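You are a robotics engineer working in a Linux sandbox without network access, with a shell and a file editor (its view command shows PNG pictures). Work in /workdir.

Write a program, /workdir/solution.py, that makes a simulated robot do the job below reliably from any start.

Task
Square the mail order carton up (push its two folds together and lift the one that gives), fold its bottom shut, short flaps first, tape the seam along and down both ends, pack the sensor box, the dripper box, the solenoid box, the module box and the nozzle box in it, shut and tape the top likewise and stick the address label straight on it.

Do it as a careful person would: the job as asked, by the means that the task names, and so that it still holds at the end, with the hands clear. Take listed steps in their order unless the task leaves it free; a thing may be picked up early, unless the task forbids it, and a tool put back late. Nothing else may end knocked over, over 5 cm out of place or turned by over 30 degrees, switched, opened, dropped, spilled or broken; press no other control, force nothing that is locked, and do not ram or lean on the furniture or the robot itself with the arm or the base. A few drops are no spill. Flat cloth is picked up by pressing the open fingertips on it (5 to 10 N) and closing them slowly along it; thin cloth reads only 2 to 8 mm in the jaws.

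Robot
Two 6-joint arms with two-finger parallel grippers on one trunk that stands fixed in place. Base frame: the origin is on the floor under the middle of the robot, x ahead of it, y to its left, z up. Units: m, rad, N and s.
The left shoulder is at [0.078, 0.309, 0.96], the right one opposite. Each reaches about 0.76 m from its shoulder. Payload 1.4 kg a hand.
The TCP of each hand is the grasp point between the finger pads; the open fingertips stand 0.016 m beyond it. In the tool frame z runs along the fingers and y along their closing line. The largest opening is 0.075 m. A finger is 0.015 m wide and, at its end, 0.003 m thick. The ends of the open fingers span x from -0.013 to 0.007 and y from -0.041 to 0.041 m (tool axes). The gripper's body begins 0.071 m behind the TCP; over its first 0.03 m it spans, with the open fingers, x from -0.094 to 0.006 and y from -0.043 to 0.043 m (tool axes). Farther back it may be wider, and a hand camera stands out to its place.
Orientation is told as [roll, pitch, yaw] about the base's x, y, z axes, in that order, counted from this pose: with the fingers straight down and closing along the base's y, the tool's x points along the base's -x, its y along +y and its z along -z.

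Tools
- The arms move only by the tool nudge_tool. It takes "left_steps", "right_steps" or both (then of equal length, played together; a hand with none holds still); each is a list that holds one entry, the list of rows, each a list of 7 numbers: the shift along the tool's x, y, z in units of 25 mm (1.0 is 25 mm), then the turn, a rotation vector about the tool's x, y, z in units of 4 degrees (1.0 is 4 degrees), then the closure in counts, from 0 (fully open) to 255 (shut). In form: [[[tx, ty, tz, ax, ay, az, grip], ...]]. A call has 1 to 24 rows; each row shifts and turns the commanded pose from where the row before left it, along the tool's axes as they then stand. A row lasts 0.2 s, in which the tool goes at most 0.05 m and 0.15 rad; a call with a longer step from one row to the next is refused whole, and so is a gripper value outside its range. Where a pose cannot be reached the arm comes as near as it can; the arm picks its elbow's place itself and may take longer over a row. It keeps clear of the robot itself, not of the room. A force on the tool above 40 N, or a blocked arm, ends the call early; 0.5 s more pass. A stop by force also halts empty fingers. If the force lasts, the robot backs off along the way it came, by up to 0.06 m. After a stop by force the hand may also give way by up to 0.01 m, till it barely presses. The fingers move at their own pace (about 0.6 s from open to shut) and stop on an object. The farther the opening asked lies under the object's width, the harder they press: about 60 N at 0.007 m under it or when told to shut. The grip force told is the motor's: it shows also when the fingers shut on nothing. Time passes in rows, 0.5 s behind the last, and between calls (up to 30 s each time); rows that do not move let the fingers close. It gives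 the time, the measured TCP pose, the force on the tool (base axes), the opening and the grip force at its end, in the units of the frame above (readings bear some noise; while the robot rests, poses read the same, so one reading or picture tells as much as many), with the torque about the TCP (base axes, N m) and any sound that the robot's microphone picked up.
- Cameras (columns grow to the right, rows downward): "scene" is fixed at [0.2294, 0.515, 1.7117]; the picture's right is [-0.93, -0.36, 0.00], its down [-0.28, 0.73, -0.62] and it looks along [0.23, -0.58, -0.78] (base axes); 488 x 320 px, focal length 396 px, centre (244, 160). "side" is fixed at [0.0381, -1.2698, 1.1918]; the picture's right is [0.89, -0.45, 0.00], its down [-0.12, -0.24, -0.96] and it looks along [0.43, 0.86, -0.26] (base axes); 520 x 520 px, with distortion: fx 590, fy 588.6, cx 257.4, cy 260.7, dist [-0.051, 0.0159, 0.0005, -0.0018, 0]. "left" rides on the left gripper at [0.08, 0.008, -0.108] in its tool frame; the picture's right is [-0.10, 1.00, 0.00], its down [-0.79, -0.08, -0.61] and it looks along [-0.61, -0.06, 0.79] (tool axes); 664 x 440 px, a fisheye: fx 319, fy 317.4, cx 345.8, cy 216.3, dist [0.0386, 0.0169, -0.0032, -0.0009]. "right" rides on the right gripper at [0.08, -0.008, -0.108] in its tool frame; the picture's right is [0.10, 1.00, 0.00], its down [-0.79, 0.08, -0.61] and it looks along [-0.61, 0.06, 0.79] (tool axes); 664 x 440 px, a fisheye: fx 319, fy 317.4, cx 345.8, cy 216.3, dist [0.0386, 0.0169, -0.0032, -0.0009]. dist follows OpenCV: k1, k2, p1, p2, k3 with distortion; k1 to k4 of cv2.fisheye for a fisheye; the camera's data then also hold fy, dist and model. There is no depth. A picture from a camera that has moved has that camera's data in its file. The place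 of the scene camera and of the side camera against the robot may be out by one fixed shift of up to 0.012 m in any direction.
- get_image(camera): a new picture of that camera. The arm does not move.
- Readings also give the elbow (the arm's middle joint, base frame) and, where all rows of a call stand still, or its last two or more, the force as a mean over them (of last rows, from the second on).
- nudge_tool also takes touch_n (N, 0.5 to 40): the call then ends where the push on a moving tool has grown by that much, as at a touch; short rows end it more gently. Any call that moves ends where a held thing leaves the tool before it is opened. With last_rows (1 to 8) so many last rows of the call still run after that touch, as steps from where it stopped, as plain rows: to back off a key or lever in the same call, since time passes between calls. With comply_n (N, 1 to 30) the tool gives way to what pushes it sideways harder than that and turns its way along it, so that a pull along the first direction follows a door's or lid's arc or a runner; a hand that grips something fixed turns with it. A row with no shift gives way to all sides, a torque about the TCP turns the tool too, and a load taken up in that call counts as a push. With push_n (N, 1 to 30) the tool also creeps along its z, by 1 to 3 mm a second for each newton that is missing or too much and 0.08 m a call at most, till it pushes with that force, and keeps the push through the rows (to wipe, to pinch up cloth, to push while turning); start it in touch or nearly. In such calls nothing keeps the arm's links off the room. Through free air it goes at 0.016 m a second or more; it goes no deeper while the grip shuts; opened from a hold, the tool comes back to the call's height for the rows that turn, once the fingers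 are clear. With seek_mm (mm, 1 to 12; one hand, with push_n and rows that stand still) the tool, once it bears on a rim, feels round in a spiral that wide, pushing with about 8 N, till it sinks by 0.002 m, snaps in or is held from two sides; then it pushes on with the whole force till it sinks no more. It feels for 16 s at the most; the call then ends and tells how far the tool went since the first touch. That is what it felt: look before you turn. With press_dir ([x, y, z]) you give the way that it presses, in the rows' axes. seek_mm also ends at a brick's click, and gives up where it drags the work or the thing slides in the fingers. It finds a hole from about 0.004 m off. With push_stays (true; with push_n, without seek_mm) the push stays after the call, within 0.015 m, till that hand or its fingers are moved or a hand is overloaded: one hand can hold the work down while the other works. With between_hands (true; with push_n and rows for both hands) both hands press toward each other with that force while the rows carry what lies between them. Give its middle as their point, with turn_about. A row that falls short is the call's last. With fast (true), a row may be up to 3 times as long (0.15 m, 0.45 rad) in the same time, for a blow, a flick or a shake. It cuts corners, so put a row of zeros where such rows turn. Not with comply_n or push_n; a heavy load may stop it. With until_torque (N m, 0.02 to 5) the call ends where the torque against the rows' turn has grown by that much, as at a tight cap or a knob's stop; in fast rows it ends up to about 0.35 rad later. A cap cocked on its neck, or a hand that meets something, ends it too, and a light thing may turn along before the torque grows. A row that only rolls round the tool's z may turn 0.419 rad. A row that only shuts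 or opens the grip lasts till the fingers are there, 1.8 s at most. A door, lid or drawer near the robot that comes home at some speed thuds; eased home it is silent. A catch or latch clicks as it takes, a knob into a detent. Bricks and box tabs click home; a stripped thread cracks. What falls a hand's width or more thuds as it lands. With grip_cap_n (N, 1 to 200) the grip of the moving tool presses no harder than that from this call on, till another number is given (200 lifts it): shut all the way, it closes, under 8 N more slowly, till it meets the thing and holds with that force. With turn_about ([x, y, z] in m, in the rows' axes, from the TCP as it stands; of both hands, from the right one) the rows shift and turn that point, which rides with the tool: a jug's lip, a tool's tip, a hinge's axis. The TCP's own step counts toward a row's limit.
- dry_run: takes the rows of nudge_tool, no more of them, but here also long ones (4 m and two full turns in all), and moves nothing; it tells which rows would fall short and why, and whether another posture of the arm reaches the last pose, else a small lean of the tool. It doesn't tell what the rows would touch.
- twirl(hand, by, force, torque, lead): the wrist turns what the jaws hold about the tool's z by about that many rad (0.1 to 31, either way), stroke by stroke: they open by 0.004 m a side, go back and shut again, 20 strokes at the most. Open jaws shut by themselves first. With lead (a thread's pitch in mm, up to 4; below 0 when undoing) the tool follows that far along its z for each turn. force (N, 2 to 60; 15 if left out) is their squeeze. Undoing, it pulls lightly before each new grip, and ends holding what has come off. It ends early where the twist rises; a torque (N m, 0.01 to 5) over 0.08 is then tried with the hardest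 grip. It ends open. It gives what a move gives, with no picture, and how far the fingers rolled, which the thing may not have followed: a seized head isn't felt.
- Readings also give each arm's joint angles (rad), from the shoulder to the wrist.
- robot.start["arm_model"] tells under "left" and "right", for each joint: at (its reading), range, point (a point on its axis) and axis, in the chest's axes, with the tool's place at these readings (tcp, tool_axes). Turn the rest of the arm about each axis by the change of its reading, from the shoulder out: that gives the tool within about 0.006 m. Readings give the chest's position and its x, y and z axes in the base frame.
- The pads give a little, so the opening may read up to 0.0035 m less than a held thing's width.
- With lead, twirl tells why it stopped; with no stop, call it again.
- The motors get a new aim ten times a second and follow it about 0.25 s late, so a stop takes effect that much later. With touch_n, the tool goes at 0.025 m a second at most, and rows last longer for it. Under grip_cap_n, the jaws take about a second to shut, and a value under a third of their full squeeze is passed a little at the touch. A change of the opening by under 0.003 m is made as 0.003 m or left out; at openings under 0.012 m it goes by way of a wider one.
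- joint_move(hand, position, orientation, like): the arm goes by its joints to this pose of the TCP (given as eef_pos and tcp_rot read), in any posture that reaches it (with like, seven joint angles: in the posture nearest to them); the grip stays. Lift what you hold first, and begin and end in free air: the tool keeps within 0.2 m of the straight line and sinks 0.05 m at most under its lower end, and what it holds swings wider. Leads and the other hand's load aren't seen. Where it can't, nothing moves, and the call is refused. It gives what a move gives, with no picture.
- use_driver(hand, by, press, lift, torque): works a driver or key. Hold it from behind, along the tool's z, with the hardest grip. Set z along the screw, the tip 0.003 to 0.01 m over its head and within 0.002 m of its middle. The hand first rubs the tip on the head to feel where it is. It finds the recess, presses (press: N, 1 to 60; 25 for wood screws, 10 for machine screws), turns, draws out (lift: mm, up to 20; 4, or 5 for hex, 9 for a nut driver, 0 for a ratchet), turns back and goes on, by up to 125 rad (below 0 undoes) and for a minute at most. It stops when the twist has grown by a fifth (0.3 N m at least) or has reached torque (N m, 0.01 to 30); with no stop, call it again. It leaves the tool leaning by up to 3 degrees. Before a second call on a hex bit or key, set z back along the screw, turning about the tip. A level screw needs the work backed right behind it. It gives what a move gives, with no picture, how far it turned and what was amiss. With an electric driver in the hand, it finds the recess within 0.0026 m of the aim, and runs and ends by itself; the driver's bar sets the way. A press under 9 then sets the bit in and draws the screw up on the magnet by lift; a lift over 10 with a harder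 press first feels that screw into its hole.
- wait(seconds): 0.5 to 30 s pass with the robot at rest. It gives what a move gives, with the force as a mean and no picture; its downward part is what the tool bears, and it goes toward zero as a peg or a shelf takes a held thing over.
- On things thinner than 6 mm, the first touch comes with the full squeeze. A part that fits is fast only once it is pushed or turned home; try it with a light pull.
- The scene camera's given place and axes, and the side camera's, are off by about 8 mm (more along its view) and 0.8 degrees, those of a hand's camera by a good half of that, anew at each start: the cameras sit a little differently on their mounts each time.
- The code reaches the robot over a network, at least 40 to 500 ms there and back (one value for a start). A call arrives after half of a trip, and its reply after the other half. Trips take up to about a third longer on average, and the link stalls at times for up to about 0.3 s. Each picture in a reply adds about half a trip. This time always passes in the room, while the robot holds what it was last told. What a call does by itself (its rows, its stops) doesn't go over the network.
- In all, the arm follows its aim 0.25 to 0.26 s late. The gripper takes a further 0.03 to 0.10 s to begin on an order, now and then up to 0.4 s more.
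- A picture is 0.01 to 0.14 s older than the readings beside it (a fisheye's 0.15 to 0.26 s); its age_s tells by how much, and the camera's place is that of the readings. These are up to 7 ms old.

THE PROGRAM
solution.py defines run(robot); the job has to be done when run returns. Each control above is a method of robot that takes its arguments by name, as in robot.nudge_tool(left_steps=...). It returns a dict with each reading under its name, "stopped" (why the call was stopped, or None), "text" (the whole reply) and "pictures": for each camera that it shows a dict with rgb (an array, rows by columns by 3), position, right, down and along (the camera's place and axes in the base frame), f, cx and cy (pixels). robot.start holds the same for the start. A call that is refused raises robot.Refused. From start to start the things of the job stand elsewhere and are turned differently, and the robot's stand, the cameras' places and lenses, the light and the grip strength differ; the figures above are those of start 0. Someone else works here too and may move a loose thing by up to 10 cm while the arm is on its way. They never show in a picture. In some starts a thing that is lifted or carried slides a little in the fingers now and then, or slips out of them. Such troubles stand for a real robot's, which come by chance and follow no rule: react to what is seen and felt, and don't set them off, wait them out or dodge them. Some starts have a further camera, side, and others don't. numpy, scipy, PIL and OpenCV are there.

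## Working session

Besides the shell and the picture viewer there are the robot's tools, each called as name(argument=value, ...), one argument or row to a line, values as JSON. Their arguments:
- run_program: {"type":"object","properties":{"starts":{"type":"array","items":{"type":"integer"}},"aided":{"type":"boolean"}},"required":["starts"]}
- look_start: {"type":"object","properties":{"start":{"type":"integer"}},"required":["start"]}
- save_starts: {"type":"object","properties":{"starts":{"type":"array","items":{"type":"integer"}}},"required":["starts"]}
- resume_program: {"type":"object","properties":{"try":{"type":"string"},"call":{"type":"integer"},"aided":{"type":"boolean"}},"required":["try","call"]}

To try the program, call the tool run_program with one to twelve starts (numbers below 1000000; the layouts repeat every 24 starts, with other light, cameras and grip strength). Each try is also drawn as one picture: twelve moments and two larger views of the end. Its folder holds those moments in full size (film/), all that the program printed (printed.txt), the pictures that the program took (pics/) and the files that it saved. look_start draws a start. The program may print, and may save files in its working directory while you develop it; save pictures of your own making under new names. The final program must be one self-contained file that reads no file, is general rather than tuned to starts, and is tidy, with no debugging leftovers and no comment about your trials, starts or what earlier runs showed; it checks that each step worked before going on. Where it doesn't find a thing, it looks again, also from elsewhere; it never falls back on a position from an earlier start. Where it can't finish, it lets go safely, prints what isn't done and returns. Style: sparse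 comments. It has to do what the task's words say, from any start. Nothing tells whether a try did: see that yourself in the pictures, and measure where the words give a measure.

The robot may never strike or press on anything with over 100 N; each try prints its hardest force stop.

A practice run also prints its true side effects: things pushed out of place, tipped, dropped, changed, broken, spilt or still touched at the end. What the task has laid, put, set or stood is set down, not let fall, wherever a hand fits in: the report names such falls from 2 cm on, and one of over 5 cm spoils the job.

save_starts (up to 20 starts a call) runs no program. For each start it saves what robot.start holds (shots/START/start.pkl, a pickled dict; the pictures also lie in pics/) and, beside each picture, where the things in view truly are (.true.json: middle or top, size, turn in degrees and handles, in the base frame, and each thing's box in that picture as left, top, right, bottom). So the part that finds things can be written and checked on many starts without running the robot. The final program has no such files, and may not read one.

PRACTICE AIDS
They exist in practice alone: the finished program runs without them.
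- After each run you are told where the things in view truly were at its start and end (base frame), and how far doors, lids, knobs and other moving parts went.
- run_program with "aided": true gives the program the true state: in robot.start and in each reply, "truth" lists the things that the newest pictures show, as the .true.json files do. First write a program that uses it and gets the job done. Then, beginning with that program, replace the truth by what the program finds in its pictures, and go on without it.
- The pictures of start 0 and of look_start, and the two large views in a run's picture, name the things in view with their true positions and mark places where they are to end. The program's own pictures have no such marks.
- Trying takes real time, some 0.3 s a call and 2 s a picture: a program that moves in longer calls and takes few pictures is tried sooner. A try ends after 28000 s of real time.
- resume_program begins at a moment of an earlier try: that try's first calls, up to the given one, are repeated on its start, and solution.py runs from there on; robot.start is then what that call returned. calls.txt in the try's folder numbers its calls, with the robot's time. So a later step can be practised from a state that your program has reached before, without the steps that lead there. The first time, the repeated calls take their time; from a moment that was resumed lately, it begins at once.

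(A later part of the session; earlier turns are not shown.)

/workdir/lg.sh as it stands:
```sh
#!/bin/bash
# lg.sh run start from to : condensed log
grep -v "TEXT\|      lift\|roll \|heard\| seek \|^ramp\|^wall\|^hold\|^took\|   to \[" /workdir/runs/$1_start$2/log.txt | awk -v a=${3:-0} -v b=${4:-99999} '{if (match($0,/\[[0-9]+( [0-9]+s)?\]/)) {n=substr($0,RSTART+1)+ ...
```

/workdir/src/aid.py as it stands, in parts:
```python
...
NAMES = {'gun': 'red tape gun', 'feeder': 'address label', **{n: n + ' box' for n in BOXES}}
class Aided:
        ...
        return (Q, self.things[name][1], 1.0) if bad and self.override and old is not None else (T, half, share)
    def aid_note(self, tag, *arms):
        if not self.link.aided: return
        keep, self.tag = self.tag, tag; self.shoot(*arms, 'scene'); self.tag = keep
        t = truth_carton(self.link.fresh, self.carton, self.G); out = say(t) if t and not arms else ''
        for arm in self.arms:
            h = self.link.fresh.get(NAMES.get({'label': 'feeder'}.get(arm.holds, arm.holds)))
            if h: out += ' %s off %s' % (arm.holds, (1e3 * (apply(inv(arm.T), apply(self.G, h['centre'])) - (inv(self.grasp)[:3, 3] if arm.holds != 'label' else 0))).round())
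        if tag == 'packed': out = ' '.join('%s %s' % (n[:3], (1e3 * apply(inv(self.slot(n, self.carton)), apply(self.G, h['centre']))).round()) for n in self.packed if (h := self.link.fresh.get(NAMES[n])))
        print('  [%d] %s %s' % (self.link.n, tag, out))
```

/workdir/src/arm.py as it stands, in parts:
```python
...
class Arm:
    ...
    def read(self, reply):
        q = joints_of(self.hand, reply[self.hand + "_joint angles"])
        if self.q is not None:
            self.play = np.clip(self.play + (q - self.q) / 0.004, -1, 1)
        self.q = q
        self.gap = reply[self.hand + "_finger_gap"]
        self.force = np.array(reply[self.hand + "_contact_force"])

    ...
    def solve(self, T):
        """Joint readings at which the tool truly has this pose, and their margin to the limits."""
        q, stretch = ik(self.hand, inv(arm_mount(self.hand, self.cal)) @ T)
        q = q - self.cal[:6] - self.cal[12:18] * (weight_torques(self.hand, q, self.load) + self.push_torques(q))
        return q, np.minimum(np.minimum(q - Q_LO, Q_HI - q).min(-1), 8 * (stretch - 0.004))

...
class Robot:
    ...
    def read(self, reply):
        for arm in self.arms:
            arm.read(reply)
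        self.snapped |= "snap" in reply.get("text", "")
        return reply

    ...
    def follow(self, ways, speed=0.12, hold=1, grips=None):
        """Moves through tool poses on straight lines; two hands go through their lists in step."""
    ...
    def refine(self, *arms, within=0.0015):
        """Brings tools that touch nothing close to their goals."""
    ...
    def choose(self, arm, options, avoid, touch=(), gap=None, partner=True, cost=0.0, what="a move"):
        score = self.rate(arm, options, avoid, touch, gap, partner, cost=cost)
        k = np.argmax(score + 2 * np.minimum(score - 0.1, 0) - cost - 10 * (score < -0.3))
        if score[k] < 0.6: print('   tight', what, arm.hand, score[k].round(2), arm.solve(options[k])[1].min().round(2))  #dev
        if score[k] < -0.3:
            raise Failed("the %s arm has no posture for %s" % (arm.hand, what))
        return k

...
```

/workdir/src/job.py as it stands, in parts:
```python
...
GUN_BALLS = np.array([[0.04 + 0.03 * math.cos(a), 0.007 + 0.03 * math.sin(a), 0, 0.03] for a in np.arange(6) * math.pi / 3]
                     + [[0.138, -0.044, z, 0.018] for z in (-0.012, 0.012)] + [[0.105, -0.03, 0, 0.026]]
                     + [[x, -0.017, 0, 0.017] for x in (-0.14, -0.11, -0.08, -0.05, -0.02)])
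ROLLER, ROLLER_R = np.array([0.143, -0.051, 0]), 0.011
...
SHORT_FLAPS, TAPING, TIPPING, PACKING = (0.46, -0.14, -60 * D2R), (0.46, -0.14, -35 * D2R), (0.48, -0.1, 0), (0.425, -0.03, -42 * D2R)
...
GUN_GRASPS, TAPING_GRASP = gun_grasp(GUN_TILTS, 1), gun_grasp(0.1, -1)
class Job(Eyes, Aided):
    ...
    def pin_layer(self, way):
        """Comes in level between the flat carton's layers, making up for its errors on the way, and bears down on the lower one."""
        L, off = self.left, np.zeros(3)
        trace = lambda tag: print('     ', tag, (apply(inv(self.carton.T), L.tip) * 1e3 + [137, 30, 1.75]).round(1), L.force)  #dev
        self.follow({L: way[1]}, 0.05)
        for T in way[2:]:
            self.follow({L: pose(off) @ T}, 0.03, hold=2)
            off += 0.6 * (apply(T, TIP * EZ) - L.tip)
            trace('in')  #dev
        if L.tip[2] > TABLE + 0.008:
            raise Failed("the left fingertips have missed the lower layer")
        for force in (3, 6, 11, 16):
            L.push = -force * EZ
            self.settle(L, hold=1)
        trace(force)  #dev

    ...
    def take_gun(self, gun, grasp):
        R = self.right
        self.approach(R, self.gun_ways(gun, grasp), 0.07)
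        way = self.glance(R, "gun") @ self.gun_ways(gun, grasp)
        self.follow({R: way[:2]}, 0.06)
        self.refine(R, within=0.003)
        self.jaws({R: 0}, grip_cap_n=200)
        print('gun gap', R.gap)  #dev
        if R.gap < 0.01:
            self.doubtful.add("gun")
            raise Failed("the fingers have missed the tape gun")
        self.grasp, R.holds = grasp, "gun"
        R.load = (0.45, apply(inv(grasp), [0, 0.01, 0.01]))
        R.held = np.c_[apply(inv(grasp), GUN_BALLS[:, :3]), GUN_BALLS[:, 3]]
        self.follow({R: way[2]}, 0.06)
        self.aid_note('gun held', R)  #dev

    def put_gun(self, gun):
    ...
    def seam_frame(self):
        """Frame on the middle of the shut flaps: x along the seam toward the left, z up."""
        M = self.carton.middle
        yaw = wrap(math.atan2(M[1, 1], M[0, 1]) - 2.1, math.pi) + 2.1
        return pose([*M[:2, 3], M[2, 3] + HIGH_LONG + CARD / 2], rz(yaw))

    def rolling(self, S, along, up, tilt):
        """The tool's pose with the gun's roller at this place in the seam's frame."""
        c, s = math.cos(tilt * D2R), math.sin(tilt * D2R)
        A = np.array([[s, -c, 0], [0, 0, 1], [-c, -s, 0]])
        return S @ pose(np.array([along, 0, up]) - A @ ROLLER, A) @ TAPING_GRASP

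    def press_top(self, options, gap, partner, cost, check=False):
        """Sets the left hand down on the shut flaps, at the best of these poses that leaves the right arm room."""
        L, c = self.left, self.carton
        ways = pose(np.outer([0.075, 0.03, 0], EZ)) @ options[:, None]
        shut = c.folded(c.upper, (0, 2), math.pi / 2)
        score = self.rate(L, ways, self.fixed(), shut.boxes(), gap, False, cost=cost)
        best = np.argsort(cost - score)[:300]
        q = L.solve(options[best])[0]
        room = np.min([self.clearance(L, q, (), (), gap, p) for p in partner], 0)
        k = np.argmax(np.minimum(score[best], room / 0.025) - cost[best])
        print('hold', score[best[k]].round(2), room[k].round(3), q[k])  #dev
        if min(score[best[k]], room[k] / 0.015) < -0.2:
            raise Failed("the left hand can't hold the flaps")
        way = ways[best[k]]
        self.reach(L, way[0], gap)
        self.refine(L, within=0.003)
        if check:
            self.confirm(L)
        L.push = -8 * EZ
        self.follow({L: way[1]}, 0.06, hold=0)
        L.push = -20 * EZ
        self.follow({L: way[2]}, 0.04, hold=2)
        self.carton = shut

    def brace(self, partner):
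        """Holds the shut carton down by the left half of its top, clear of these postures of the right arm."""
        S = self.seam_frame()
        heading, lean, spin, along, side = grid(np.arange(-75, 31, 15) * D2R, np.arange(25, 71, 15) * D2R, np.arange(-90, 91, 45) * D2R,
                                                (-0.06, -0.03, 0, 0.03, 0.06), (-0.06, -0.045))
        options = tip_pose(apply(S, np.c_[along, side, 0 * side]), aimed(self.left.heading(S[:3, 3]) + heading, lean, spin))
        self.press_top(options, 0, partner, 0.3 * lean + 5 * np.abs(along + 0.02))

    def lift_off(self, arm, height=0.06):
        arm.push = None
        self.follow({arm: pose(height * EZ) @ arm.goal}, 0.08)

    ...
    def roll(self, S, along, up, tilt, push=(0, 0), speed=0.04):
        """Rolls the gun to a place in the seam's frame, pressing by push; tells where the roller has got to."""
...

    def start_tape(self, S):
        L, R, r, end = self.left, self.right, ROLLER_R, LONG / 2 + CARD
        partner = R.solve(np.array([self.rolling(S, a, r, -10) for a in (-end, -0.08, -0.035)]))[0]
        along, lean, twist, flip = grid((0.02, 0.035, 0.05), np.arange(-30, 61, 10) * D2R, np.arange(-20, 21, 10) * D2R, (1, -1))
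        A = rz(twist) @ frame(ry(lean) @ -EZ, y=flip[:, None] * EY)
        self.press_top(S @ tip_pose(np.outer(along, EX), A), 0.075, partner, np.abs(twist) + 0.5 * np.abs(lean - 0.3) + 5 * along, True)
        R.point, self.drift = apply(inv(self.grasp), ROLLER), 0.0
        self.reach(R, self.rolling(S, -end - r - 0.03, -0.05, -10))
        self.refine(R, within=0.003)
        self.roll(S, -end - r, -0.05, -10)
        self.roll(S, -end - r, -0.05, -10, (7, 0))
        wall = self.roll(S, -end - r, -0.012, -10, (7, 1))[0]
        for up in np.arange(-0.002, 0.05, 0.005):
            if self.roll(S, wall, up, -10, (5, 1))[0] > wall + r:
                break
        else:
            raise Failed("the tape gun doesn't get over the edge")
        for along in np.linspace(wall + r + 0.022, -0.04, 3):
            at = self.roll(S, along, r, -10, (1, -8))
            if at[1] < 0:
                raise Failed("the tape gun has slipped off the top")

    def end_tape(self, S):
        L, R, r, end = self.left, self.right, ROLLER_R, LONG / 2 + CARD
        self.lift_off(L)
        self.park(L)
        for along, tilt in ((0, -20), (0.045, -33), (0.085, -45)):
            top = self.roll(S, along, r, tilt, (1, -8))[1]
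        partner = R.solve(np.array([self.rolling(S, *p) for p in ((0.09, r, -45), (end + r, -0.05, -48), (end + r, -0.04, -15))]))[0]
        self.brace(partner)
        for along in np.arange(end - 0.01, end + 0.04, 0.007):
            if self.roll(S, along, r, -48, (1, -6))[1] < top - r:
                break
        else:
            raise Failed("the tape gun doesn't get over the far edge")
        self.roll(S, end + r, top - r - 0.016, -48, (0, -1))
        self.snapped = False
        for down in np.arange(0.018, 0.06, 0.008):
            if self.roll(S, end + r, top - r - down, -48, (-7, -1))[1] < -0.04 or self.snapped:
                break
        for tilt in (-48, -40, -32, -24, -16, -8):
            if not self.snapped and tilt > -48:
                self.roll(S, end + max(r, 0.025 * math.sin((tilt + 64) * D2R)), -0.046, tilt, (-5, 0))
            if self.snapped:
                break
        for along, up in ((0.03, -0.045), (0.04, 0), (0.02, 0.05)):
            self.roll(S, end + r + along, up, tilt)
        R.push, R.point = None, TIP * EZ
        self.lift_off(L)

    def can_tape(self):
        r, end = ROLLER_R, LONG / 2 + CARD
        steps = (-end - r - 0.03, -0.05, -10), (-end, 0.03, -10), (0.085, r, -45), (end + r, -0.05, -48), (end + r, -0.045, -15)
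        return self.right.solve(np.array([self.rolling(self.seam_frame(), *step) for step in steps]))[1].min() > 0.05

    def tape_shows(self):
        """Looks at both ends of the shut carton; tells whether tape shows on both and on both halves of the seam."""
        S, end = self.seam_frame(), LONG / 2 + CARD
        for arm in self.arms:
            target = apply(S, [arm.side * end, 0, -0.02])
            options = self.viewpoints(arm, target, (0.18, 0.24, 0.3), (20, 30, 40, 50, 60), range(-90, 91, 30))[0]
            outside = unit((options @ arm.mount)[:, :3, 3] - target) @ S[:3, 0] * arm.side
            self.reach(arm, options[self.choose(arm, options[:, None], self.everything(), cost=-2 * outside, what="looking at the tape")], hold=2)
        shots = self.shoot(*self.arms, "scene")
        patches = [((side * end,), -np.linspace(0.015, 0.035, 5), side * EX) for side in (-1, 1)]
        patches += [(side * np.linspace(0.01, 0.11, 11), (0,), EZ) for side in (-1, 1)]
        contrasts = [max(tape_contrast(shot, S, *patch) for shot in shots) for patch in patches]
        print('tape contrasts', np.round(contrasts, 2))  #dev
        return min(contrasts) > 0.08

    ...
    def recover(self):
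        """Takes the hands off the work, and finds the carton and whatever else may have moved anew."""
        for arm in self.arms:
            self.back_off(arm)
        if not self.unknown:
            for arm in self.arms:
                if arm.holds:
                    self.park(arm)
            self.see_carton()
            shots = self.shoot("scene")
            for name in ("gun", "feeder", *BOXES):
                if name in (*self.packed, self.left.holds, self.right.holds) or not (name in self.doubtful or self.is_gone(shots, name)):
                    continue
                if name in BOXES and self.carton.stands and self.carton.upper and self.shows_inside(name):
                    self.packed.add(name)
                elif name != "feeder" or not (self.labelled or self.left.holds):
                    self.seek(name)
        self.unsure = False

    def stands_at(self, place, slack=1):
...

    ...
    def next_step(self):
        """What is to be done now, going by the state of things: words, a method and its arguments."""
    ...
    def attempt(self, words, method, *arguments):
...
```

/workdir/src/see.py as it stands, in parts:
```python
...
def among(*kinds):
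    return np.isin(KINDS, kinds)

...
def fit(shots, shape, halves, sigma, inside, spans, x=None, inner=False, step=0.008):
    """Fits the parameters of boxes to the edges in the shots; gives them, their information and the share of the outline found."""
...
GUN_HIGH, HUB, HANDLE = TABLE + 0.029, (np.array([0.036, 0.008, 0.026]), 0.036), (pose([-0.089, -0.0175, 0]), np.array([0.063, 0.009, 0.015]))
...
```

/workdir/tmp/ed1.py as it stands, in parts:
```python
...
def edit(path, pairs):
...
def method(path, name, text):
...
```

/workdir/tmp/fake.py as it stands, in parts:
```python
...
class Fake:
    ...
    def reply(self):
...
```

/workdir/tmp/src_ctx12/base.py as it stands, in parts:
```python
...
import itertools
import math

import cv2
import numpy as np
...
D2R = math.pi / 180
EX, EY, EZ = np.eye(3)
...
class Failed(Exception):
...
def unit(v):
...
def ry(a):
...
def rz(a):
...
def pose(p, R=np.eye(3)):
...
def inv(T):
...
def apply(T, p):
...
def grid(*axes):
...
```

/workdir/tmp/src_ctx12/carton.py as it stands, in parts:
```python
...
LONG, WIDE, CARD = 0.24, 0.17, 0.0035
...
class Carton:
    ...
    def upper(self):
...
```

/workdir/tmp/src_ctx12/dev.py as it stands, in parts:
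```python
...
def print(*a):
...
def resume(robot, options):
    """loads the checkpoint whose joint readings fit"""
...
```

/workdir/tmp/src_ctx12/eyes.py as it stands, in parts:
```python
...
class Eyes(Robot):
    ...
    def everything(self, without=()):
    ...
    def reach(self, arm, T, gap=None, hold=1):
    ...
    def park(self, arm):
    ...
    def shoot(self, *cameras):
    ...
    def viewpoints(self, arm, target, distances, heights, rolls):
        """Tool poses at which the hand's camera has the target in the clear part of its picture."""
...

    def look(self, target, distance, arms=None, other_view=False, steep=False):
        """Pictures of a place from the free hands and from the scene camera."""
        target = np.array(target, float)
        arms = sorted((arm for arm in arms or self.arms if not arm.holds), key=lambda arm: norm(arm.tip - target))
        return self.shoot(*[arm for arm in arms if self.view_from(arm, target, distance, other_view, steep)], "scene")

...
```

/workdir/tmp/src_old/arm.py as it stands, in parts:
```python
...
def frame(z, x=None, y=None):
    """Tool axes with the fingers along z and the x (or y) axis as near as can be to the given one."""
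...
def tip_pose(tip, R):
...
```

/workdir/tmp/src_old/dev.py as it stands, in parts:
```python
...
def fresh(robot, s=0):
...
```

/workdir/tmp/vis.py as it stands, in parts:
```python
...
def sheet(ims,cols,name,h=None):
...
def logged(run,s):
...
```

View /workdir/tmp/o.png

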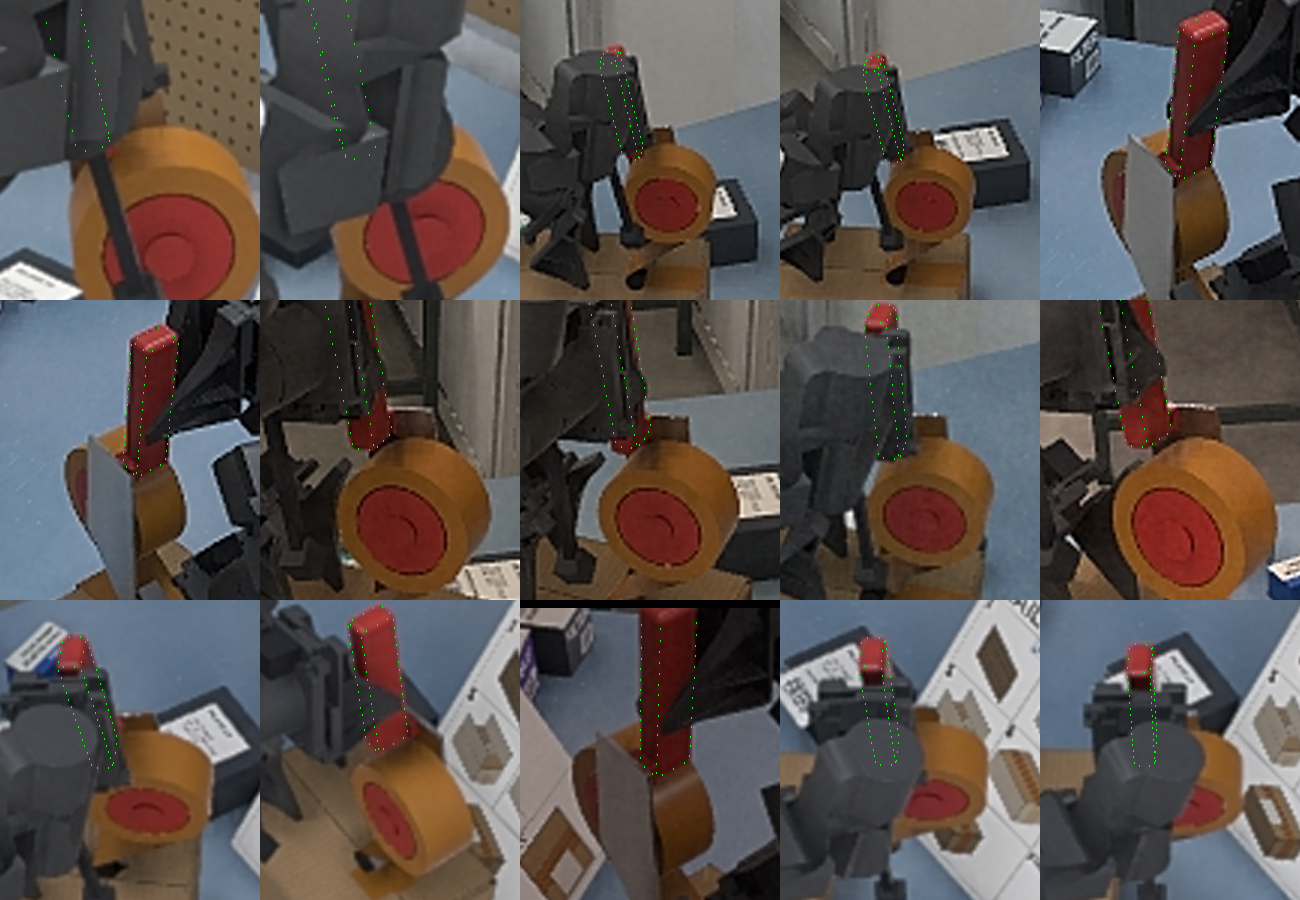

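```bash
cd /workdir && python3 - <<'E'
import re
for st in (12,14,15,16,17,19,20,21,23):
    L=open(f'runs/066_start{st}/log.txt').read().split('\n'); out=''; on=False
    for l in L:
        if '== tape' in l: out+='\n%d: '%st; on=True
        elif '==' in l: on=False
        if not on: continue
        m=re.search(r'roll \[ *(-?\d+)\. +(-?\d+)\. +(-?\d+)\.\] \((-?\d+), (-?\d+)\) -> \[ *(-?\d+)\. +(-?\d+)\. +(-?\d+)\.\]',l)
        if m: g=m.groups(); out+=' %s,%s>%s,%s'%(g[0],g[1],g[5],g[7])
        if 'heard' in l: out+=' '+l.split('heard:')[1].strip()[:1].upper()
        if 'mid tape' in l: out+='\n      '
    print(out,end='')
E
```

```text
12:  -134,-50>-135,-52 -134,-50>-132,-51 R -134,-12>-132,-14 -132,-2>-130,-3 -132,3>-130,5 R -132,8>-90,16 -99,11>-90,17 R -69,11>-74,16 R -40,11>-45,18
       R 0,11>1,18 R 45,11>50,17 R 85,11>86,15 R 114,11>118,14 121,11>143,-28 134,-12>141,-21 R 134,-14>130,-14 134,-22>129,-26 134,-30>128,-34 134,-38>128,-40 S 134,-46>129,-34 164,-45>163,-53 175,0>174,4 154,50>159,55
12:  -134,-50>-138,-51 R -134,-50>-135,-51 R -134,-12>-135,-12 R -135,-2>-118,8 -102,11>-86,8 R -71,11>-67,9 R -40,11>-38,9
       R 0,11>7,10 R 45,11>54,11 R 85,11>91,10 R 114,11>133,-34 134,-17>137,-32 R 134,-19>131,-25 134,-27>130,-37 R 134,-35>129,-44 R 134,-46>132,-32 164,-45>162,-37 175,0>171,6 154,50>159,55
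14:  -134,-50>-138,-49 R -134,-50>-133,-49 R -134,-12>-132,-11 R -132,-2>-86,8 -99,11>-85,8 R -70,11>-66,9 R -40,11>-41,9
       R 0,11>8,11 R 45,11>53,10 R 85,11>93,9 R 114,11>116,8 121,11>136,-30 134,-18>137,-33 R 134,-20>125,-19 R 134,-28>124,-39 R 134,-36>124,-45 R 134,-46>125,-34 S 137,-46>125,-32 164,-45>162,-35 175,0>171,4 154,50>158,43
14:  -134,-50>-136,-57 R -134,-50>-133,-55 R -134,-12>-132,-16 R -132,-2>-122,3 -132,3>-85,4 -99,11>-85,6 R -70,11>-67,7 R -40,11>-40,6
       R 0,11>5,6 R 45,11>54,6 R 85,11>87,5 R 114,11>116,4 121,11>138,-15 134,-22>135,-33 R 134,-24>130,-30 134,-32>129,-43 134,-46>130,-36 S 137,-46>130,-33 S 164,-45>159,-49 175,0>170,-0 154,50>158,49
15:  -134,-50>-136,-48 R -134,-50>-134,-47 R -134,-12>-133,-11 R -133,-2>-124,11 -133,3>-91,14 -100,11>-87,15 R -70,11>-67,15 R -40,11>-37,16
       R 0,11>5,16 R 45,11>52,17 R 85,11>94,16 R 114,11>117,15 121,11>146,-32 134,-11>139,-19 R 134,-13>134,-8 R 134,-21>134,-22 134,-29>134,-25 R 134,-37>134,-38 134,-45>133,-41 S 134,-46>135,-37 164,-45>166,-49 175,0>177,7 154,50>156,61
15:  -134,-50>-141,-47 R -134,-50>-137,-47 R -134,-12>-134,-2 -134,-2>-70,7 -101,11>-76,8 R -70,11>-59,8 R -40,11>-33,8
       R 0,11>13,9 R 45,11>56,10 R 85,11>92,9 R 114,11>133,-36 134,-18>138,-29 R 134,-20>130,-18 R 134,-28>129,-32 R 134,-36>129,-40 134,-44>129,-49 R 134,-46>129,-30 137,-46>129,-27 S 140,-46>131,-25 164,-45>160,-26 175,0>171,14 154,50>156,52
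16:  -134,-50>-139,-49 R -134,-50>-132,-49 R -134,-12>-132,-8 -132,-2>-121,11 R -99,11>-130,-24
17:  -134,-50>-139,-45 R -134,-50>-131,-49 R -134,-12>-131,-8 -131,-2>-124,5 R -131,3>-93,9 R -98,11>-80,11 R -69,11>-55,11 R -40,11>-28,11
       R 0,11>15,11 R 45,11>57,10 R 85,11>91,8 R 114,11>120,8 121,11>138,-21 134,-19>140,-31 R 134,-21>133,-23 R 134,-29>132,-39 134,-37>133,-46 R 134,-46>131,-36 164,-45>164,-53 175,0>176,1 154,50>157,51
17:  -134,-50>-139,-50 R -134,-50>-132,-50 R -134,-12>-131,-3 R -131,-2>-92,11 R -98,11>-76,9 R -69,11>-51,9 R -40,11>-25,10
       R 0,11>16,9 R 45,11>57,9 R 85,11>86,7 R 114,11>114,7 121,11>134,-24 134,-20>135,-40 R 134,-22>129,-27 R 134,-30>128,-51 R 134,-46>129,-40 164,-45>162,-53 175,0>173,6 154,50>160,56
19:  -134,-50>-137,-48 R -134,-50>-134,-50 R -134,-12>-134,-12 R -134,-2>-112,10 -101,11>-82,9 R -70,11>-57,9 R -40,11>-30,9
       R 0,11>16,10 R 45,11>58,10 R 85,11>88,8 R 114,11>118,8 121,11>138,-35 134,-19>137,-35 R 134,-21>129,-24 R 134,-29>129,-40 S 134,-46>129,-31 164,-45>163,-49 175,0>173,1 154,50>159,50
20:  -134,-50>-138,-42 R -134,-50>-132,-46 R -134,-12>-89,10 -89,-2>-30,10 R -56,11>-33,12 -48,11>-32,12 -40,11>-30,11
       R 0,11>12,12 R 45,11>60,11 R 85,11>92,9 R 114,11>122,7 121,11>142,-18 134,-18>139,-26 R 134,-20>132,-16 R 134,-28>131,-35 R 134,-36>131,-43 R 134,-46>129,-32 S 137,-46>131,-30 164,-45>167,-45 175,0>177,9 154,50>160,45
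21:  -134,-50>-140,-50 -134,-50>-134,-50 -134,-12>-132,-15 -132,-2>-110,9 -99,11>-85,10 -70,11>-65,10 -40,11>-39,11
       0,11>10,11 45,11>53,10 85,11>90,9 114,11>116,9 121,11>133,-32 134,-18>135,-32 134,-20>128,-25 134,-28>128,-37 134,-36>128,-40 134,-46>129,-35 137,-46>133,-37 140,-46>135,-38 142,-46>138,-39 144,-46>136,-40 164,-45>158,-37 175,0>169,-9 154,50>154,41
21:  -134,-50>-139,-48 -134,-50>-132,-49 -134,-12>-111,8 -111,-2>-49,8 R -78,11>-63,12 -59,11>-56,10 R -40,11>-39,11
       0,11>9,11 S 45,11>59,10 85,11>97,9
23:  -134,-50>-139,-50 R -134,-50>-133,-51 R -134,-12>-133,-11 R -133,-2>-85,10 -100,11>-88,9 R -70,11>-69,10 R -40,11>-41,10
       R 0,11>6,12 R 45,11>48,12 R 85,11>87,10 R 114,11>115,10 121,11>136,-20 134,-17>135,-28 R 134,-19>131,-24 134,-27>131,-26 134,-35>130,-38 R 134,-43>129,-45 R 134,-46>130,-32 164,-45>163,-47 175,0>173,7 154,50>158,57
```

```bash
cd /workdir && cat tmp/ed1.py && grep -n "snapped" src/*.py && grep -h "heard" runs/066_start17/log.txt | sed 's/.*\] //' | sort | uniq -c && sed -n 852,925p src/job.py && ./lg.sh 066 12 840 1000 | head -40
```

```text
import re
def edit(path, pairs):
    s = open(path).read()
    for a, b in pairs:
        assert s.count(a) == 1, (path, s.count(a), a)
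        s = s.replace(a, b)
    open(path, 'w').write(s)
def method(path, name, text):
    s = open(path).read()
    m = re.search(r'^( *)def %s\(.*\n(?:(?:\1 .*)?\n)*' % name, s, re.M)
    assert m, name
    tail = re.search(r'\n*$', m.group(0)).group(0)
    open(path, 'w').write(s[:m.start()] + (text.strip('\n') + tail if text.strip() else '') + s[m.end():])
src/arm.py:180:        self.snapped = False
src/arm.py:189:        self.snapped |= "snap" in reply.get("text", "")
src/job.py:621:        self.snapped = False
src/job.py:623:            if self.roll(S, end + r, top - r - down, -48, (-7, -1))[1] < -0.04 or self.snapped:
src/job.py:626:            if not self.snapped and tilt > -48:
src/job.py:628:            if self.snapped:
     17 heard: rip
      7 heard: rip, rip
      2 heard: rip, snap
    def label_spot(self):
        """Where the label's middle goes: on the right half of the top, its long side along the seam."""
        return self.foot_frame() @ pose([0, -0.04, 2 * HIGH_LONG + 1.5 * CARD])

    def label_way(self, spot, grasp):
        """Tool poses that touch the label's far edge down, lay it flat from there and draw away."""
        steps = ((0.076, 0.1, 25), (0.076, 0.07, 25), (0.077, 0.056, 25), (0.089, 0.038, 25), (0.096, 0.02, 25), (0.098, 0.009, 27),
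                 (0.098, 0.014, 27), (0.135, 0.022, 27), (0.14, 0.08, 27))
        return np.stack([spot @ tip_pose([LABEL[0] - back, 0, up], ry(pitch * D2R) @ grasp) for back, up, pitch in steps], -3)

    def label_pick(self, place):
        """The worth, poses and grasp of the left hand's best way to the label, if the carton stands at this place."""
        L, P = self.left, self.things["feeder"][0]
        shift = pose([*place[:2], TABLE], rz(place[2])) @ inv(self.foot_frame())
        boxes = self.carton.but(T=shift @ self.carton.T).boxes()
        heading, pitch, flip = grid(np.arange(-30, 31, 10) * D2R, np.arange(5, 31, 5) * D2R, (1, -1))
        grasp = frame(rz(heading)[..., 0], y=flip[:, None] * EZ)
        T = P @ tip_pose([0.016 - LABEL[0], 0, 0], ry(pitch) @ grasp)
        pick = np.stack([T @ pose([0, 0, -0.04]), T, pose(0.04 * EZ) @ T, pose(0.1 * EZ) @ T], 1)
        score = np.minimum(self.rate(L, pick, self.fixed(("feeder",)) + boxes, [(P @ FEEDER[0], FEEDER[1])], 0.03, False),
                           self.rate(L, self.label_way(shift @ self.label_spot(), grasp), self.fixed(), boxes, 0.0, False))
        k = np.argmax(score - np.abs(heading) - pitch)
        print('label', np.round(place, 2), score[k].round(2), heading[k] / D2R, pitch[k] / D2R, flip[k])  #dev
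        return score[k], pick[k], grasp[k]

    def take_label(self):
        L = self.left
        self.seek("feeder")
        worth, pick, grasp = self.label_pick(self.carton_place())
        if worth < 0.2:
            places = grid((0.42, 0.46), (-0.14, -0.18, -0.22), np.array([-35, -15]) * D2R).T
            self.herd(max(places, key=lambda place: min(self.label_pick(place)[0], 0.6) - norm(place - TAPING)))
            worth, pick, grasp = self.label_pick(self.carton_place())
        self.approach(L, pick, 0.03, 0.002)
        self.glance(L, "feeder")
        self.aid_note('label near', L)  #dev
        self.follow({L: pick[1]}, 0.05)
        self.refine(L, within=0.002)
        self.jaws({L: 0}, grip_cap_n=20)
        self.follow({L: pick[2:]}, 0.05)
        self.grasp, L.holds = grasp, "label"
        self.aid_note('label held', L)  #dev
        sheet = np.c_[grid((0.025, 0.055, 0.085), (-0.022, 0.022)).T, np.zeros(6)] @ ry(0.23).T
        L.held = np.c_[sheet @ grasp + TIP * EZ, np.full(6, 0.02)]

    def stick_label(self):
        L, R, spot = self.left, self.right, self.label_spot()
        way = self.label_way(spot, self.grasp)
        press = [(0.03, 0, 0.07), (0.03, 0, 0.015), (0.03, 0, 0), (0, 0, 0)]
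        rub = [(x, y, 0) for y, s in ((0, 1), (0.028, -1), (-0.028, 1)) for x in (-0.058 * s, 0, 0.058 * s)]
        apart_from = [L.solve(way[5])[0]] * len(press) + [False] * len(rub)
        tips = apply(spot, press + rub)
        self.approach(L, way)
        self.confirm(L)
        self.follow({L: way[1]}, 0.06)
        self.refine(L)
        L.held = None
        poses = self.tip_way(R, tips, np.tile(-EZ, (len(tips), 1)), [self.carton] * len(tips), range(12), apart_from, "pressing the label")
        self.follow({L: way[2:6]}, 0.03)
        self.reach(R, poses[0], 0)
        self.follow({R: poses[1]}, 0.06)
        self.refine(R, within=0.003)
        R.push = -5 * EZ
        self.follow({R: poses[2:4]}, 0.04)
        self.follow({L: way[6]}, 0.04, grips={L: 0.014})
        L.release()
        self.labelled = True
        self.follow({L: way[7:]}, 0.04)
        self.brace(R.solve(poses[3:])[0])
        self.follow({R: poses[4:]}, 0.05)
        self.lift_off(R)
        self.lift_off(L)
        self.see_carton()

 [856] see up1 0.464 -0.138 yaw -30 sh 90 fl [ 90 117 132 90] [90 90 90 94] | 0.94 err 2 mm 0.1 deg sh 0 [15 12 12 8] BAD
tape contrasts [0.09 0.65 0.52 0.56]
[862 1512s] == put the tape gun back
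move gun [ 0.562 -0.42 ] 23.0159692766188 tilt 29. askew [0. 0. 0.] 2.0 2.0
 [865] glance gun [ 0.406 -0.701 0.769] | 0.88 err 2 mm 0 deg moved 2
gun gap 0.0217
 [873] gun held gun off [-1. 3. 3.]
[884 1543s] == take the label
label 1.0 0.0 10.0 1.0
 [891] glance feeder [0.652 0.138 0.815] | 0.93 err 8 mm 1 deg moved 4
 [893] label near 
 [900] label held label off [ -2. -13. 57.]
[900 1564s] == stick the label on
 [903] confirm up1 0.464 -0.139 yaw -30 sh 90 fl [101 117 90 90] [90 90 90 94] | 0.80 err 0 mm 0.5 deg sh 0 [15 12 12 7]
 astray 922 left [0.025 0.069] [ 0.001 -0.036 -0.001 -0.031 0.017 -0.002] [ 0.4 -0.3 -6.3]
 astray 924 left [0.019 0.078] [ 0.004 -0.04 0.001 -0.037 0.018 0. ] [-0.1 0. -7.4]
 [930] see lies 0.417 -0.007 yaw -7 sh 90 fl [ 90 90 132 90] [90 90 90 93] TILT 27 | 0.01 err 136 mm 84.8 deg sh -0 [51 48 39 30] BAD
 astray 930 left [0.018 0.068] [-0.001 -0.04 0.003 -0.029 0.014 0. ] [ 0.3 0.1 -6.1]
 [936] see lies 0.404 0.029 yaw -17 sh 90 fl [ 90 90 132 90] [90 90 90 92] | 0.06 err 104 mm 107.9 deg sh -1 [48 48 39 40] BAD
 [941] see lies 0.404 0.029 yaw -17 sh 90 fl [ 90 90 132 90] [90 90 90 92] | 0.04 err 92 mm 103.2 deg sh 1 [51 51 39 31] BAD
[941 1669s] == draw back
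[941 1669s] == draw back
[942 1686s] == draw back
[942 1686s] == draw back
The carton is packed, taped and labelled.
END t 1692 cpu 88 taped 2 packed 5 gun 1 label 1
```

```bash
cd /workdir && sed -n '/== stick the label/,/see lies/p' runs/066_start12/log.txt | cut -c1-200 | head -20; sed -n '900,931p' runs/066_start12/calls.txt | cut -c1-110; ls runs/066_start12/film; cat > tmp/g5.py <<'E'
from vis import *
ims=[]
for d in logged(66,12):
    if d['n'] in (929,930,928,934,935,936): ims.append(cv2.imdecode(d['png'],1))
sheet(ims[:6],3,'/workdir/tmp/o.png',330)
E
cd tmp; python3 g5.py
```

```text
[900 1564s] == stick the label on
  [903] confirm up1 0.464 -0.139 yaw -30 sh 90 fl [101 117  90  90] [90 90 90 94] | share 0.80 err 0 mm 0.5 deg sh 0 [15 12 12  7]
hold 0.99 0.025 [-0.486  0.899 -0.158 -1.48   0.678 -1.   ]
   astray 922 left [0.025 0.069] [ 0.001 -0.036 -0.001 -0.031  0.017 -0.002] [ 0.4 -0.3 -6.3]
   astray 924 left [0.019 0.078] [ 0.004 -0.04   0.001 -0.037  0.018  0.   ] [-0.1  0.  -7.4]
  [930] see lies 0.417 -0.007 yaw -7 sh 90 fl [ 90  90 132  90] [90 90 90 93] TILT 27 | share 0.01 err 136 mm 84.8 deg sh -0 [51 48 39 30] BAD
900 1564.7 s get_image
901 1568.0 s nudge_tool
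902 1568.1 s get_image
903 1568.2 s get_image
904 1570.0 s nudge_tool
905 1574.3 s nudge_tool
906 1579.7 s nudge_tool
907 1581.3 s nudge_tool
908 1583.1 s nudge_tool
909 1584.2 s nudge_tool
910 1586.4 s nudge_tool
911 1587.4 s nudge_tool
912 1590.8 s nudge_tool
913 1596.6 s nudge_tool
914 1599.2 s nudge_tool
915 1600.2 s nudge_tool
916 1602.0 s nudge_tool
917 1604.0 s nudge_tool
918 1609.4 s nudge_tool
919 1614.8 s nudge_tool
920 1616.2 s nudge_tool
921 1618.0 s nudge_tool
922 1620.4 s nudge_tool
923 1621.2 s joint_move
924 1625.8 s nudge_tool
925 1626.7 s joint_move
926 1628.1 s nudge_tool
927 1630.6 s nudge_tool
928 1630.7 s get_image
929 1630.8 s get_image
930 1631.0 s get_image
931 1643.9 s joint_move
00_0s.png
01_580s.png
02_954s.png
03_1052s.png
04_1183s.png
05_1248s.png
06_1350s.png
07_1414s.png
08_1538s.png
09_1556s.png
10_1631s.png
11_1692s.png
```

View /workdir/tmp/o.png

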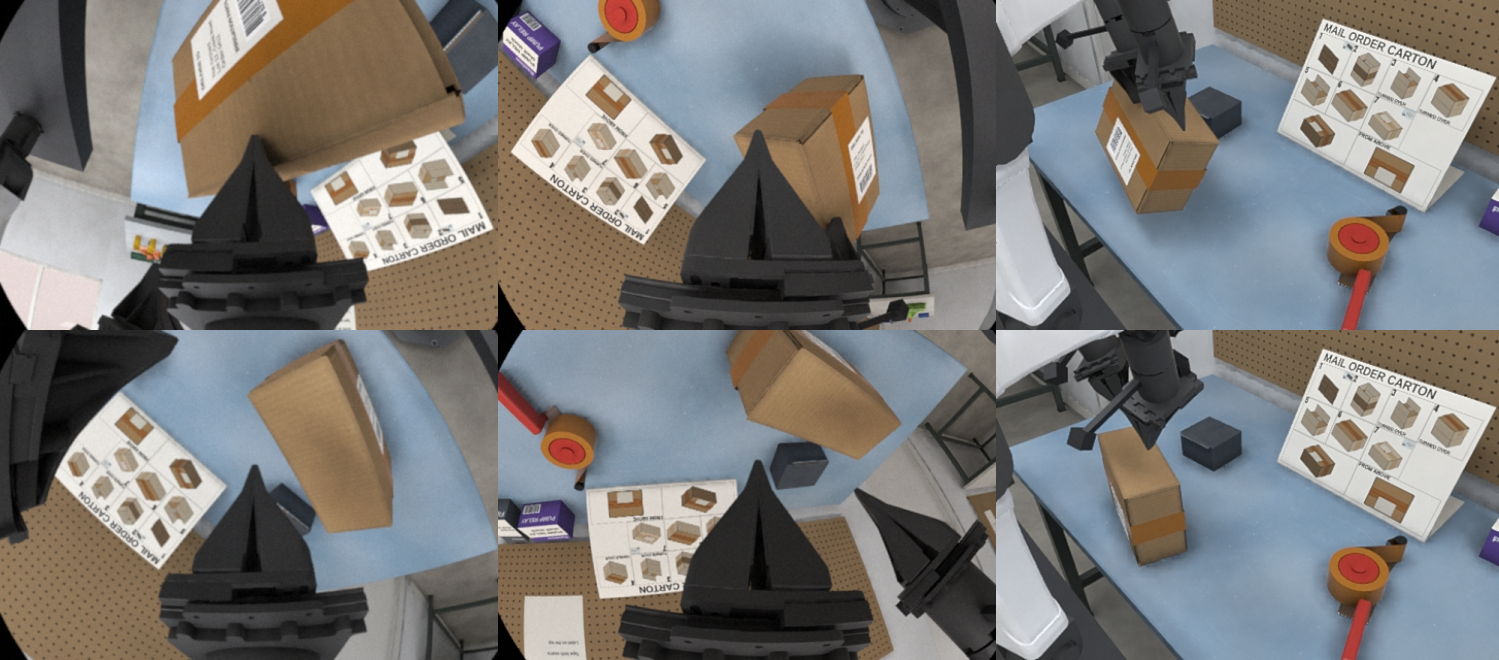

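```bash
cd /workdir && cp -r src tmp/src_ctx14 && sed -n 1,12p src/carton.py && cd tmp && cat > e15a.py <<'E'
from ed1 import *
J='../src/job.py'
edit('../src/arm.py',[('        self.snapped = False\n','        self.heard = set()\n'),
('''        self.snapped |= "snap" in reply.get("text", "")''','''        self.heard.update(re.findall(r"\\b(?:rip|snap|thud)\\b", reply.get("text", "")))''')])
edit('../src/base.py',[('import math\n','import math\nimport re\n')])
edit(J,[('''        self.grasp, R.holds = grasp, "gun"
        R.load = (0.45, apply(inv(grasp), [0, 0.01, 0.01]))
        R.held = np.c_[apply(inv(grasp), GUN_BALLS[:, :3]), GUN_BALLS[:, 3]]
        self.follow({R: way[2]}, 0.06)
        self.aid_note('gun held', R)  #dev
''','''        self.hold_gun(grasp)
        self.follow({R: way[2]}, 0.06)

    def hold_gun(self, grasp):
        R = self.right
        self.grasp, R.holds = grasp, "gun"
        R.load = (0.45, apply(inv(grasp), [0, 0.01, 0.01]))
        R.held = np.c_[apply(inv(grasp), GUN_BALLS[:, :3]), GUN_BALLS[:, 3]]

    def check_gun(self):
        """Sees from the left hand how the gun hangs in the right one, as it may have turned in the fingers."""
        L, R = self.arms
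        gun = R.T @ inv(self.grasp)
        self.view_along(L, apply(gun, HANDLE[0][:3, 3]), gun[:3, :3] @ [0, 0.92, 0.4], (0.2, 0.25, 0.3), (0, 15, 30), "looking at the tape gun")
        R.held = None
        self.tag = 'gun check'  #dev
        x, _, share = fit(self.shoot(L), lambda x: R.T @ pose(x[:3], ry(x[3])) @ inv(self.grasp) @ HANDLE[0][None], HANDLE[1][None],
                          (0.006, 0.002, 0.006, 0.15), among("red"), (0.016, 0.008, 0.005, 0.003), step=0.003)
        self.aid_gun(x, share)  #dev
        self.hold_gun(self.grasp @ inv(pose(x[:3], ry(x[3]))) if share > 0.5 else self.grasp)
'''),
('''    def rolling(self, S, along, up, tilt):''','''    def rolling(self, S, along, up, tilt):'''),
('''A @ ROLLER, A) @ TAPING_GRASP''','''A @ ROLLER, A) @ (self.grasp if self.right.holds else TAPING_GRASP)'''),
('def press_top(self, options, gap, partner, cost, check=False):','def press_top(self, options, gap, partner, cost, force=20, check=False):'),
('L.push = -20 * EZ','L.push = -force * EZ'),
('def brace(self, partner):','def brace(self, partner, force=20):'),
('(-0.06, -0.045))','(-0.05, -0.042))'),
('0.3 * lean + 5 * np.abs(along + 0.02))','0.3 * lean + 5 * np.abs(along + 0.02), force)'),
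('self.brace(R.solve(poses[3:])[0])','self.brace(R.solve(poses[3:])[0], 12)'),
('''        self.snapped = False
''','''        self.heard.clear()
'''),
('''< -0.04 or self.snapped:''','''< -0.04 or "snap" in self.heard:'''),
('''        for tilt in (-48, -40, -32, -24, -16, -8):
            if not self.snapped and tilt > -48:
                self.roll(S, end + max(r, 0.025 * math.sin((tilt + 64) * D2R)), -0.046, tilt, (-5, 0))
            if self.snapped:
                break
''','''        tilt = -48
        while "snap" not in self.heard and tilt < -8:
            tilt += 8
            self.roll(S, end + max(r, 0.025 * math.sin((tilt + 64) * D2R)), -0.046, tilt, (-5, 0))
'''),
('''                break
        else:
            raise Failed("the tape gun doesn't get over the far edge")
''','''                break
'''),
('''        return self.right.solve(np.array([self.rolling(self.seam_frame(), *step) for step in steps]))[1].min() > 0.05''',
 '''        return self.stands_at(TAPING, 3) and self.right.solve(np.array([self.rolling(self.seam_frame(), *step) for step in steps]))[1].min() > 0.05'''),
('''            target = apply(S, [arm.side * end, 0, -0.02])
            options = self.viewpoints(arm, target, (0.18, 0.24, 0.3), (20, 30, 40, 50, 60), range(-90, 91, 30))[0]
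            outside = unit((options @ arm.mount)[:, :3, 3] - target) @ S[:3, 0] * arm.side
            self.reach(arm, options[self.choose(arm, options[:, None], self.everything(), cost=-2 * outside, what="looking at the tape")], hold=2)
''','''            target = apply(S, [arm.side * end, 0, -0.02])
            self.view_along(arm, target, -arm.side * S[:3, 0], (0.18, 0.24, 0.3), (20, 30, 40, 50, 60), "looking at the tape")
'''),
('''                if arm.holds:
                    self.park(arm)''','''                if arm.holds not in (None, "gun"):
                    self.park(arm)'''),
])
method(J,'start_tape','''
    def start_tape(self, S):
        """Lays the tape up the near end and over the edge, while the left hand holds the flaps down."""
        R, r, end = self.right, ROLLER_R, LONG / 2 + CARD
        self.reach(R, self.rolling(S, -end - r - 0.035, -0.05, -10), hold=2)
        self.check_gun()
        R.point, self.drift = apply(inv(self.grasp), ROLLER), 0.0
        self.follow({R: self.rolling(S, -end - r - 0.03, -0.05, -10)}, 0.06)
        partner = R.solve(np.array([self.rolling(S, a, r, -10) for a in (-end, -0.08, -0.035)]))[0]
        along, lean, twist, flip = grid((0.02, 0.035, 0.05), np.arange(-30, 61, 10) * D2R, np.arange(-20, 21, 10) * D2R, (1, -1))
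        A = rz(twist) @ frame(ry(lean) @ -EZ, y=flip[:, None] * EY)
        self.press_top(S @ tip_pose(np.outer(along, EX), A), 0.075, partner, np.abs(twist) + 0.5 * np.abs(lean - 0.3) + 5 * along, check=True)
        self.refine(R, within=0.003)
        self.heard.clear()
        self.roll(S, -end - r, -0.05, -10)
        wall = self.roll(S, -end - r, -0.05, -10, (7, 0))[0]
        self.roll(S, -end - r, -0.026, -10, (7, 0))
        if "rip" not in self.heard:
            self.roll(S, -end - r - 0.04, -0.026, -10)
            self.lift_off(self.left)
            raise Failed("the tape doesn't take")
        for up in (-0.01, *np.arange(-0.002, 0.04, 0.005)):
            along = self.roll(S, wall, up, -10, (5, 1))[0]
            if along > wall + r + 0.005:
                break
        R.goal = pose(self.drift * S[:3, 1]) @ self.rolling(S, along, r, -10)
        for along in np.linspace(max(along, wall + 0.03) + 0.01, -0.04, 3):
            if self.roll(S, along, r, -10, (1, -8))[1] < 0:
                raise Failed("the tape gun has slipped off the top")
''')
edit('../src/eyes.py',[('''    def look(self, target''','''    def view_along(self, arm, target, direction, distances, heights, what):
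        """Takes a hand to where its camera looks at the target as nearly in this direction as it can."""
        options = self.viewpoints(arm, target, distances, heights, range(-90, 91, 30))[0]
        cost = 2 * unit((options @ arm.mount)[:, :3, 3] - target) @ direction
        self.reach(arm, options[self.choose(arm, options[:, None], self.everything(), cost=cost, what=what)], hold=2)

    def look(self, target''')])
edit('../src/aid.py',[('''    def aid_note(self''','''    def aid_gun(self, x, share):
        t = self.link.fresh.get(NAMES['gun']); true = None
        if t:
            gun = self.right.T @ inv(self.grasp); v = np.array(t['centre']) - t['handles'][0]; true = round(math.atan2(v @ gun[:3, 2], v @ gun[:3, 0]) / D2R, 1)
        print('  [%d] gun check' % self.link.n, (x[:3] * 1e3).round(1), round(x[3] / D2R, 1), 'true', true, 'share %.2f' % share)
    def aid_note(self''')])
E
python3 e15a.py && cd .. && cat > exp29.py <<'E'

def run(robot):
    b = resume(robot, [(66, 21, '406'), (66, 16, '426')])
    b.attempt("tape the bottom", b.tape)
    if b.unsure:
        for k in range(4):
            step = b.next_step(); b.attempt(*step)
            if b.taped: break
E
./mk.sh exp29.py && cat tmp/fake.py | head -60
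```

```text
# ---------------------------------------------------------------- the carton's shape
TABLE = 0.74
LONG, WIDE, CARD = 0.24, 0.17, 0.0035
HIGH_LONG, HIGH_SHORT, FLAP, SLOT = 0.0505, 0.047, 0.0865, 0.002
WALLS = ("front", "right", "back", "left")  #dev
FLAT = 2 * D2R


def wall_frames(shear):
    """Wall frames in the carton's frame: x from bottom to top, z inward, origin on the card's mid-plane."""
# offline stand-in: ideal arms, things are where the program believes
import sys,json,glob,os; sys.path.insert(0,'/workdir/tmp')
from vis import *
import solution
class Fake:
    class Refused(Exception): pass
    def __init__(self,s=0):
        self.start=pickle.load(open(f'/workdir/shots/{s}/start.pkl','rb')); self.start.pop('truth',None)
        self.q={h:joints_of(h,self.start[h+'_joint angles']) for h in SIDE}; self.gap={h:0.075 for h in SIDE}; self.t=0; self.stop=0
    def reply(self):
        r={'stopped':None,'text':'','time_s':self.t}
        for h,q in self.q.items():
            s=-SIDE[h]; r[h+'_joint angles']=[s*q[0],q[1],0,q[2]+math.pi/2,q[3]+math.pi/2,s*q[4]+math.pi/2,s*q[5]]
            r[h+'_finger_gap']=self.gap[h]; r[h+'_contact_force']=[0,0,0]
        return r
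    def joint_move(self,**k): return self.reply()
    def wait(self,**k): return self.reply()
    def nudge_tool(self,**k):
        for h in SIDE:
            if h+'_steps' in k:
                T=fk(h,self.q[h])
                for r in k[h+'_steps'][0]: T=T@pose(np.array(r[:3])*0.025,rotv(np.array(r[3:6])*4*D2R)); self.gap[h]=max(0.075*(1-r[6]/255),self.stop if r[6]==255 and (k.get('grip_cap_n') or self.gap[h]==self.stop) else 0)
                self.q[h]=ik(h,T)[0]; n=len(k[h+'_steps'][0])
        self.t+=0.2*n+0.9
        return self.reply()
class Ideal(Job):
    def setup(b,s):
        os.chdir('/workdir'); T=truth(s); sh=list(start_shots(s).values()); os.makedirs(f'/workdir/tmp/fk{s}',exist_ok=True); os.chdir(f'/workdir/tmp/fk{s}'); open('log.txt','w')
        b.carton=Carton(true_carton(T)); b.calibrated=True; b.unknown=[]
        for a in b.arms: a.leads=0*a.leads; b.sync(a)
        for n,v in BOXES.items():
            t=T.get(n+' box'); b.things[n]=(pose(t['centre'],rz(t['yaw']*D2R)),np.array(v[1])/2) if t else find_box(sh,n,*AREAS[n])[:2]
        t=T['address label']; b.things['feeder']=pose(t['centre'],rz((t['yaw']+90)*D2R)),np.zeros(3)
        b.things['gun']=find_gun(sh,*(AREAS['gun'] if s!=13 else ((0.58,-0.53),0.08)))[:2]; P,h,share=find_board(sh,*AREAS['board'])
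        b.things['board']=(P if share>0.4 else pose([0.8,-0.3,TABLE])),h
        b.edge=find_edge(sh,grid((0,),np.linspace(-0.75,0.3,40),(TABLE,)).T,EX,np.arange(0.15,0.5,0.01)); r=-find_edge(sh,grid(np.linspace(0.4,0.75,20),(0,),(TABLE,)).T,-EY,np.arange(-0.8,-0.25,0.01)); b.rims=r-1.4,r
        solution.print('edge',b.edge,r,'gun',b.things['gun'][0][:2,3],'board',P[:2,3],share)
    def shoot(b,*c): return [None]
    def seek(b,name,shots=()): pass
    def glance(b,arm,name): b.link.robot.stop=0.02 if name=='gun' else 2*b.things[name][1][1]; return np.eye(4)
    def pinch(b,arm,f): b.link.robot.stop=0; super().pinch(arm,f)
    def take_label(b): b.link.robot.stop=0; super().take_label()
    def confirm(b,*a): pass
    def see_carton(b,*arms): b.look(b.carton.middle[:3,3]+0.04*EZ*b.carton.stands,0.38,arms)
    def aid_step(b,words): solution.print('[%d %.0fs] == %s'%(b.link.n,b.link.t,words))
    def roll(b,S,along,up,tilt,push=(0,0),speed=0.04):
        b.follow({b.right:b.rolling(S,along,up,tilt)},speed); end=LONG/2+CARD
        return along+0.02*(0.003<up<0.01 and along<-end),up-0.02*(along>end+0.005)
    def tape_shows(b): return True
    def is_gone(b,*a): return False
    def pin_layer(b,way): b.follow({b.left:way[2:]})
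    def aid_note(b,*a): pass
solution.LEADS[:]=0; solution.STIFF[:]=1e9
if __name__=='__main__':
    for s in map(int,sys.argv[1:]):
        b=Ideal(Link(Fake(s))); b.setup(s); guarded(b); L=open('log.txt').read().split('\n')
        builtins.print(s,L[-2],*[l for l in L if l.startswith(("Couldn","Gave",'  File')) or 'Error' in l][:6],sep='\n   ',flush=True)
```

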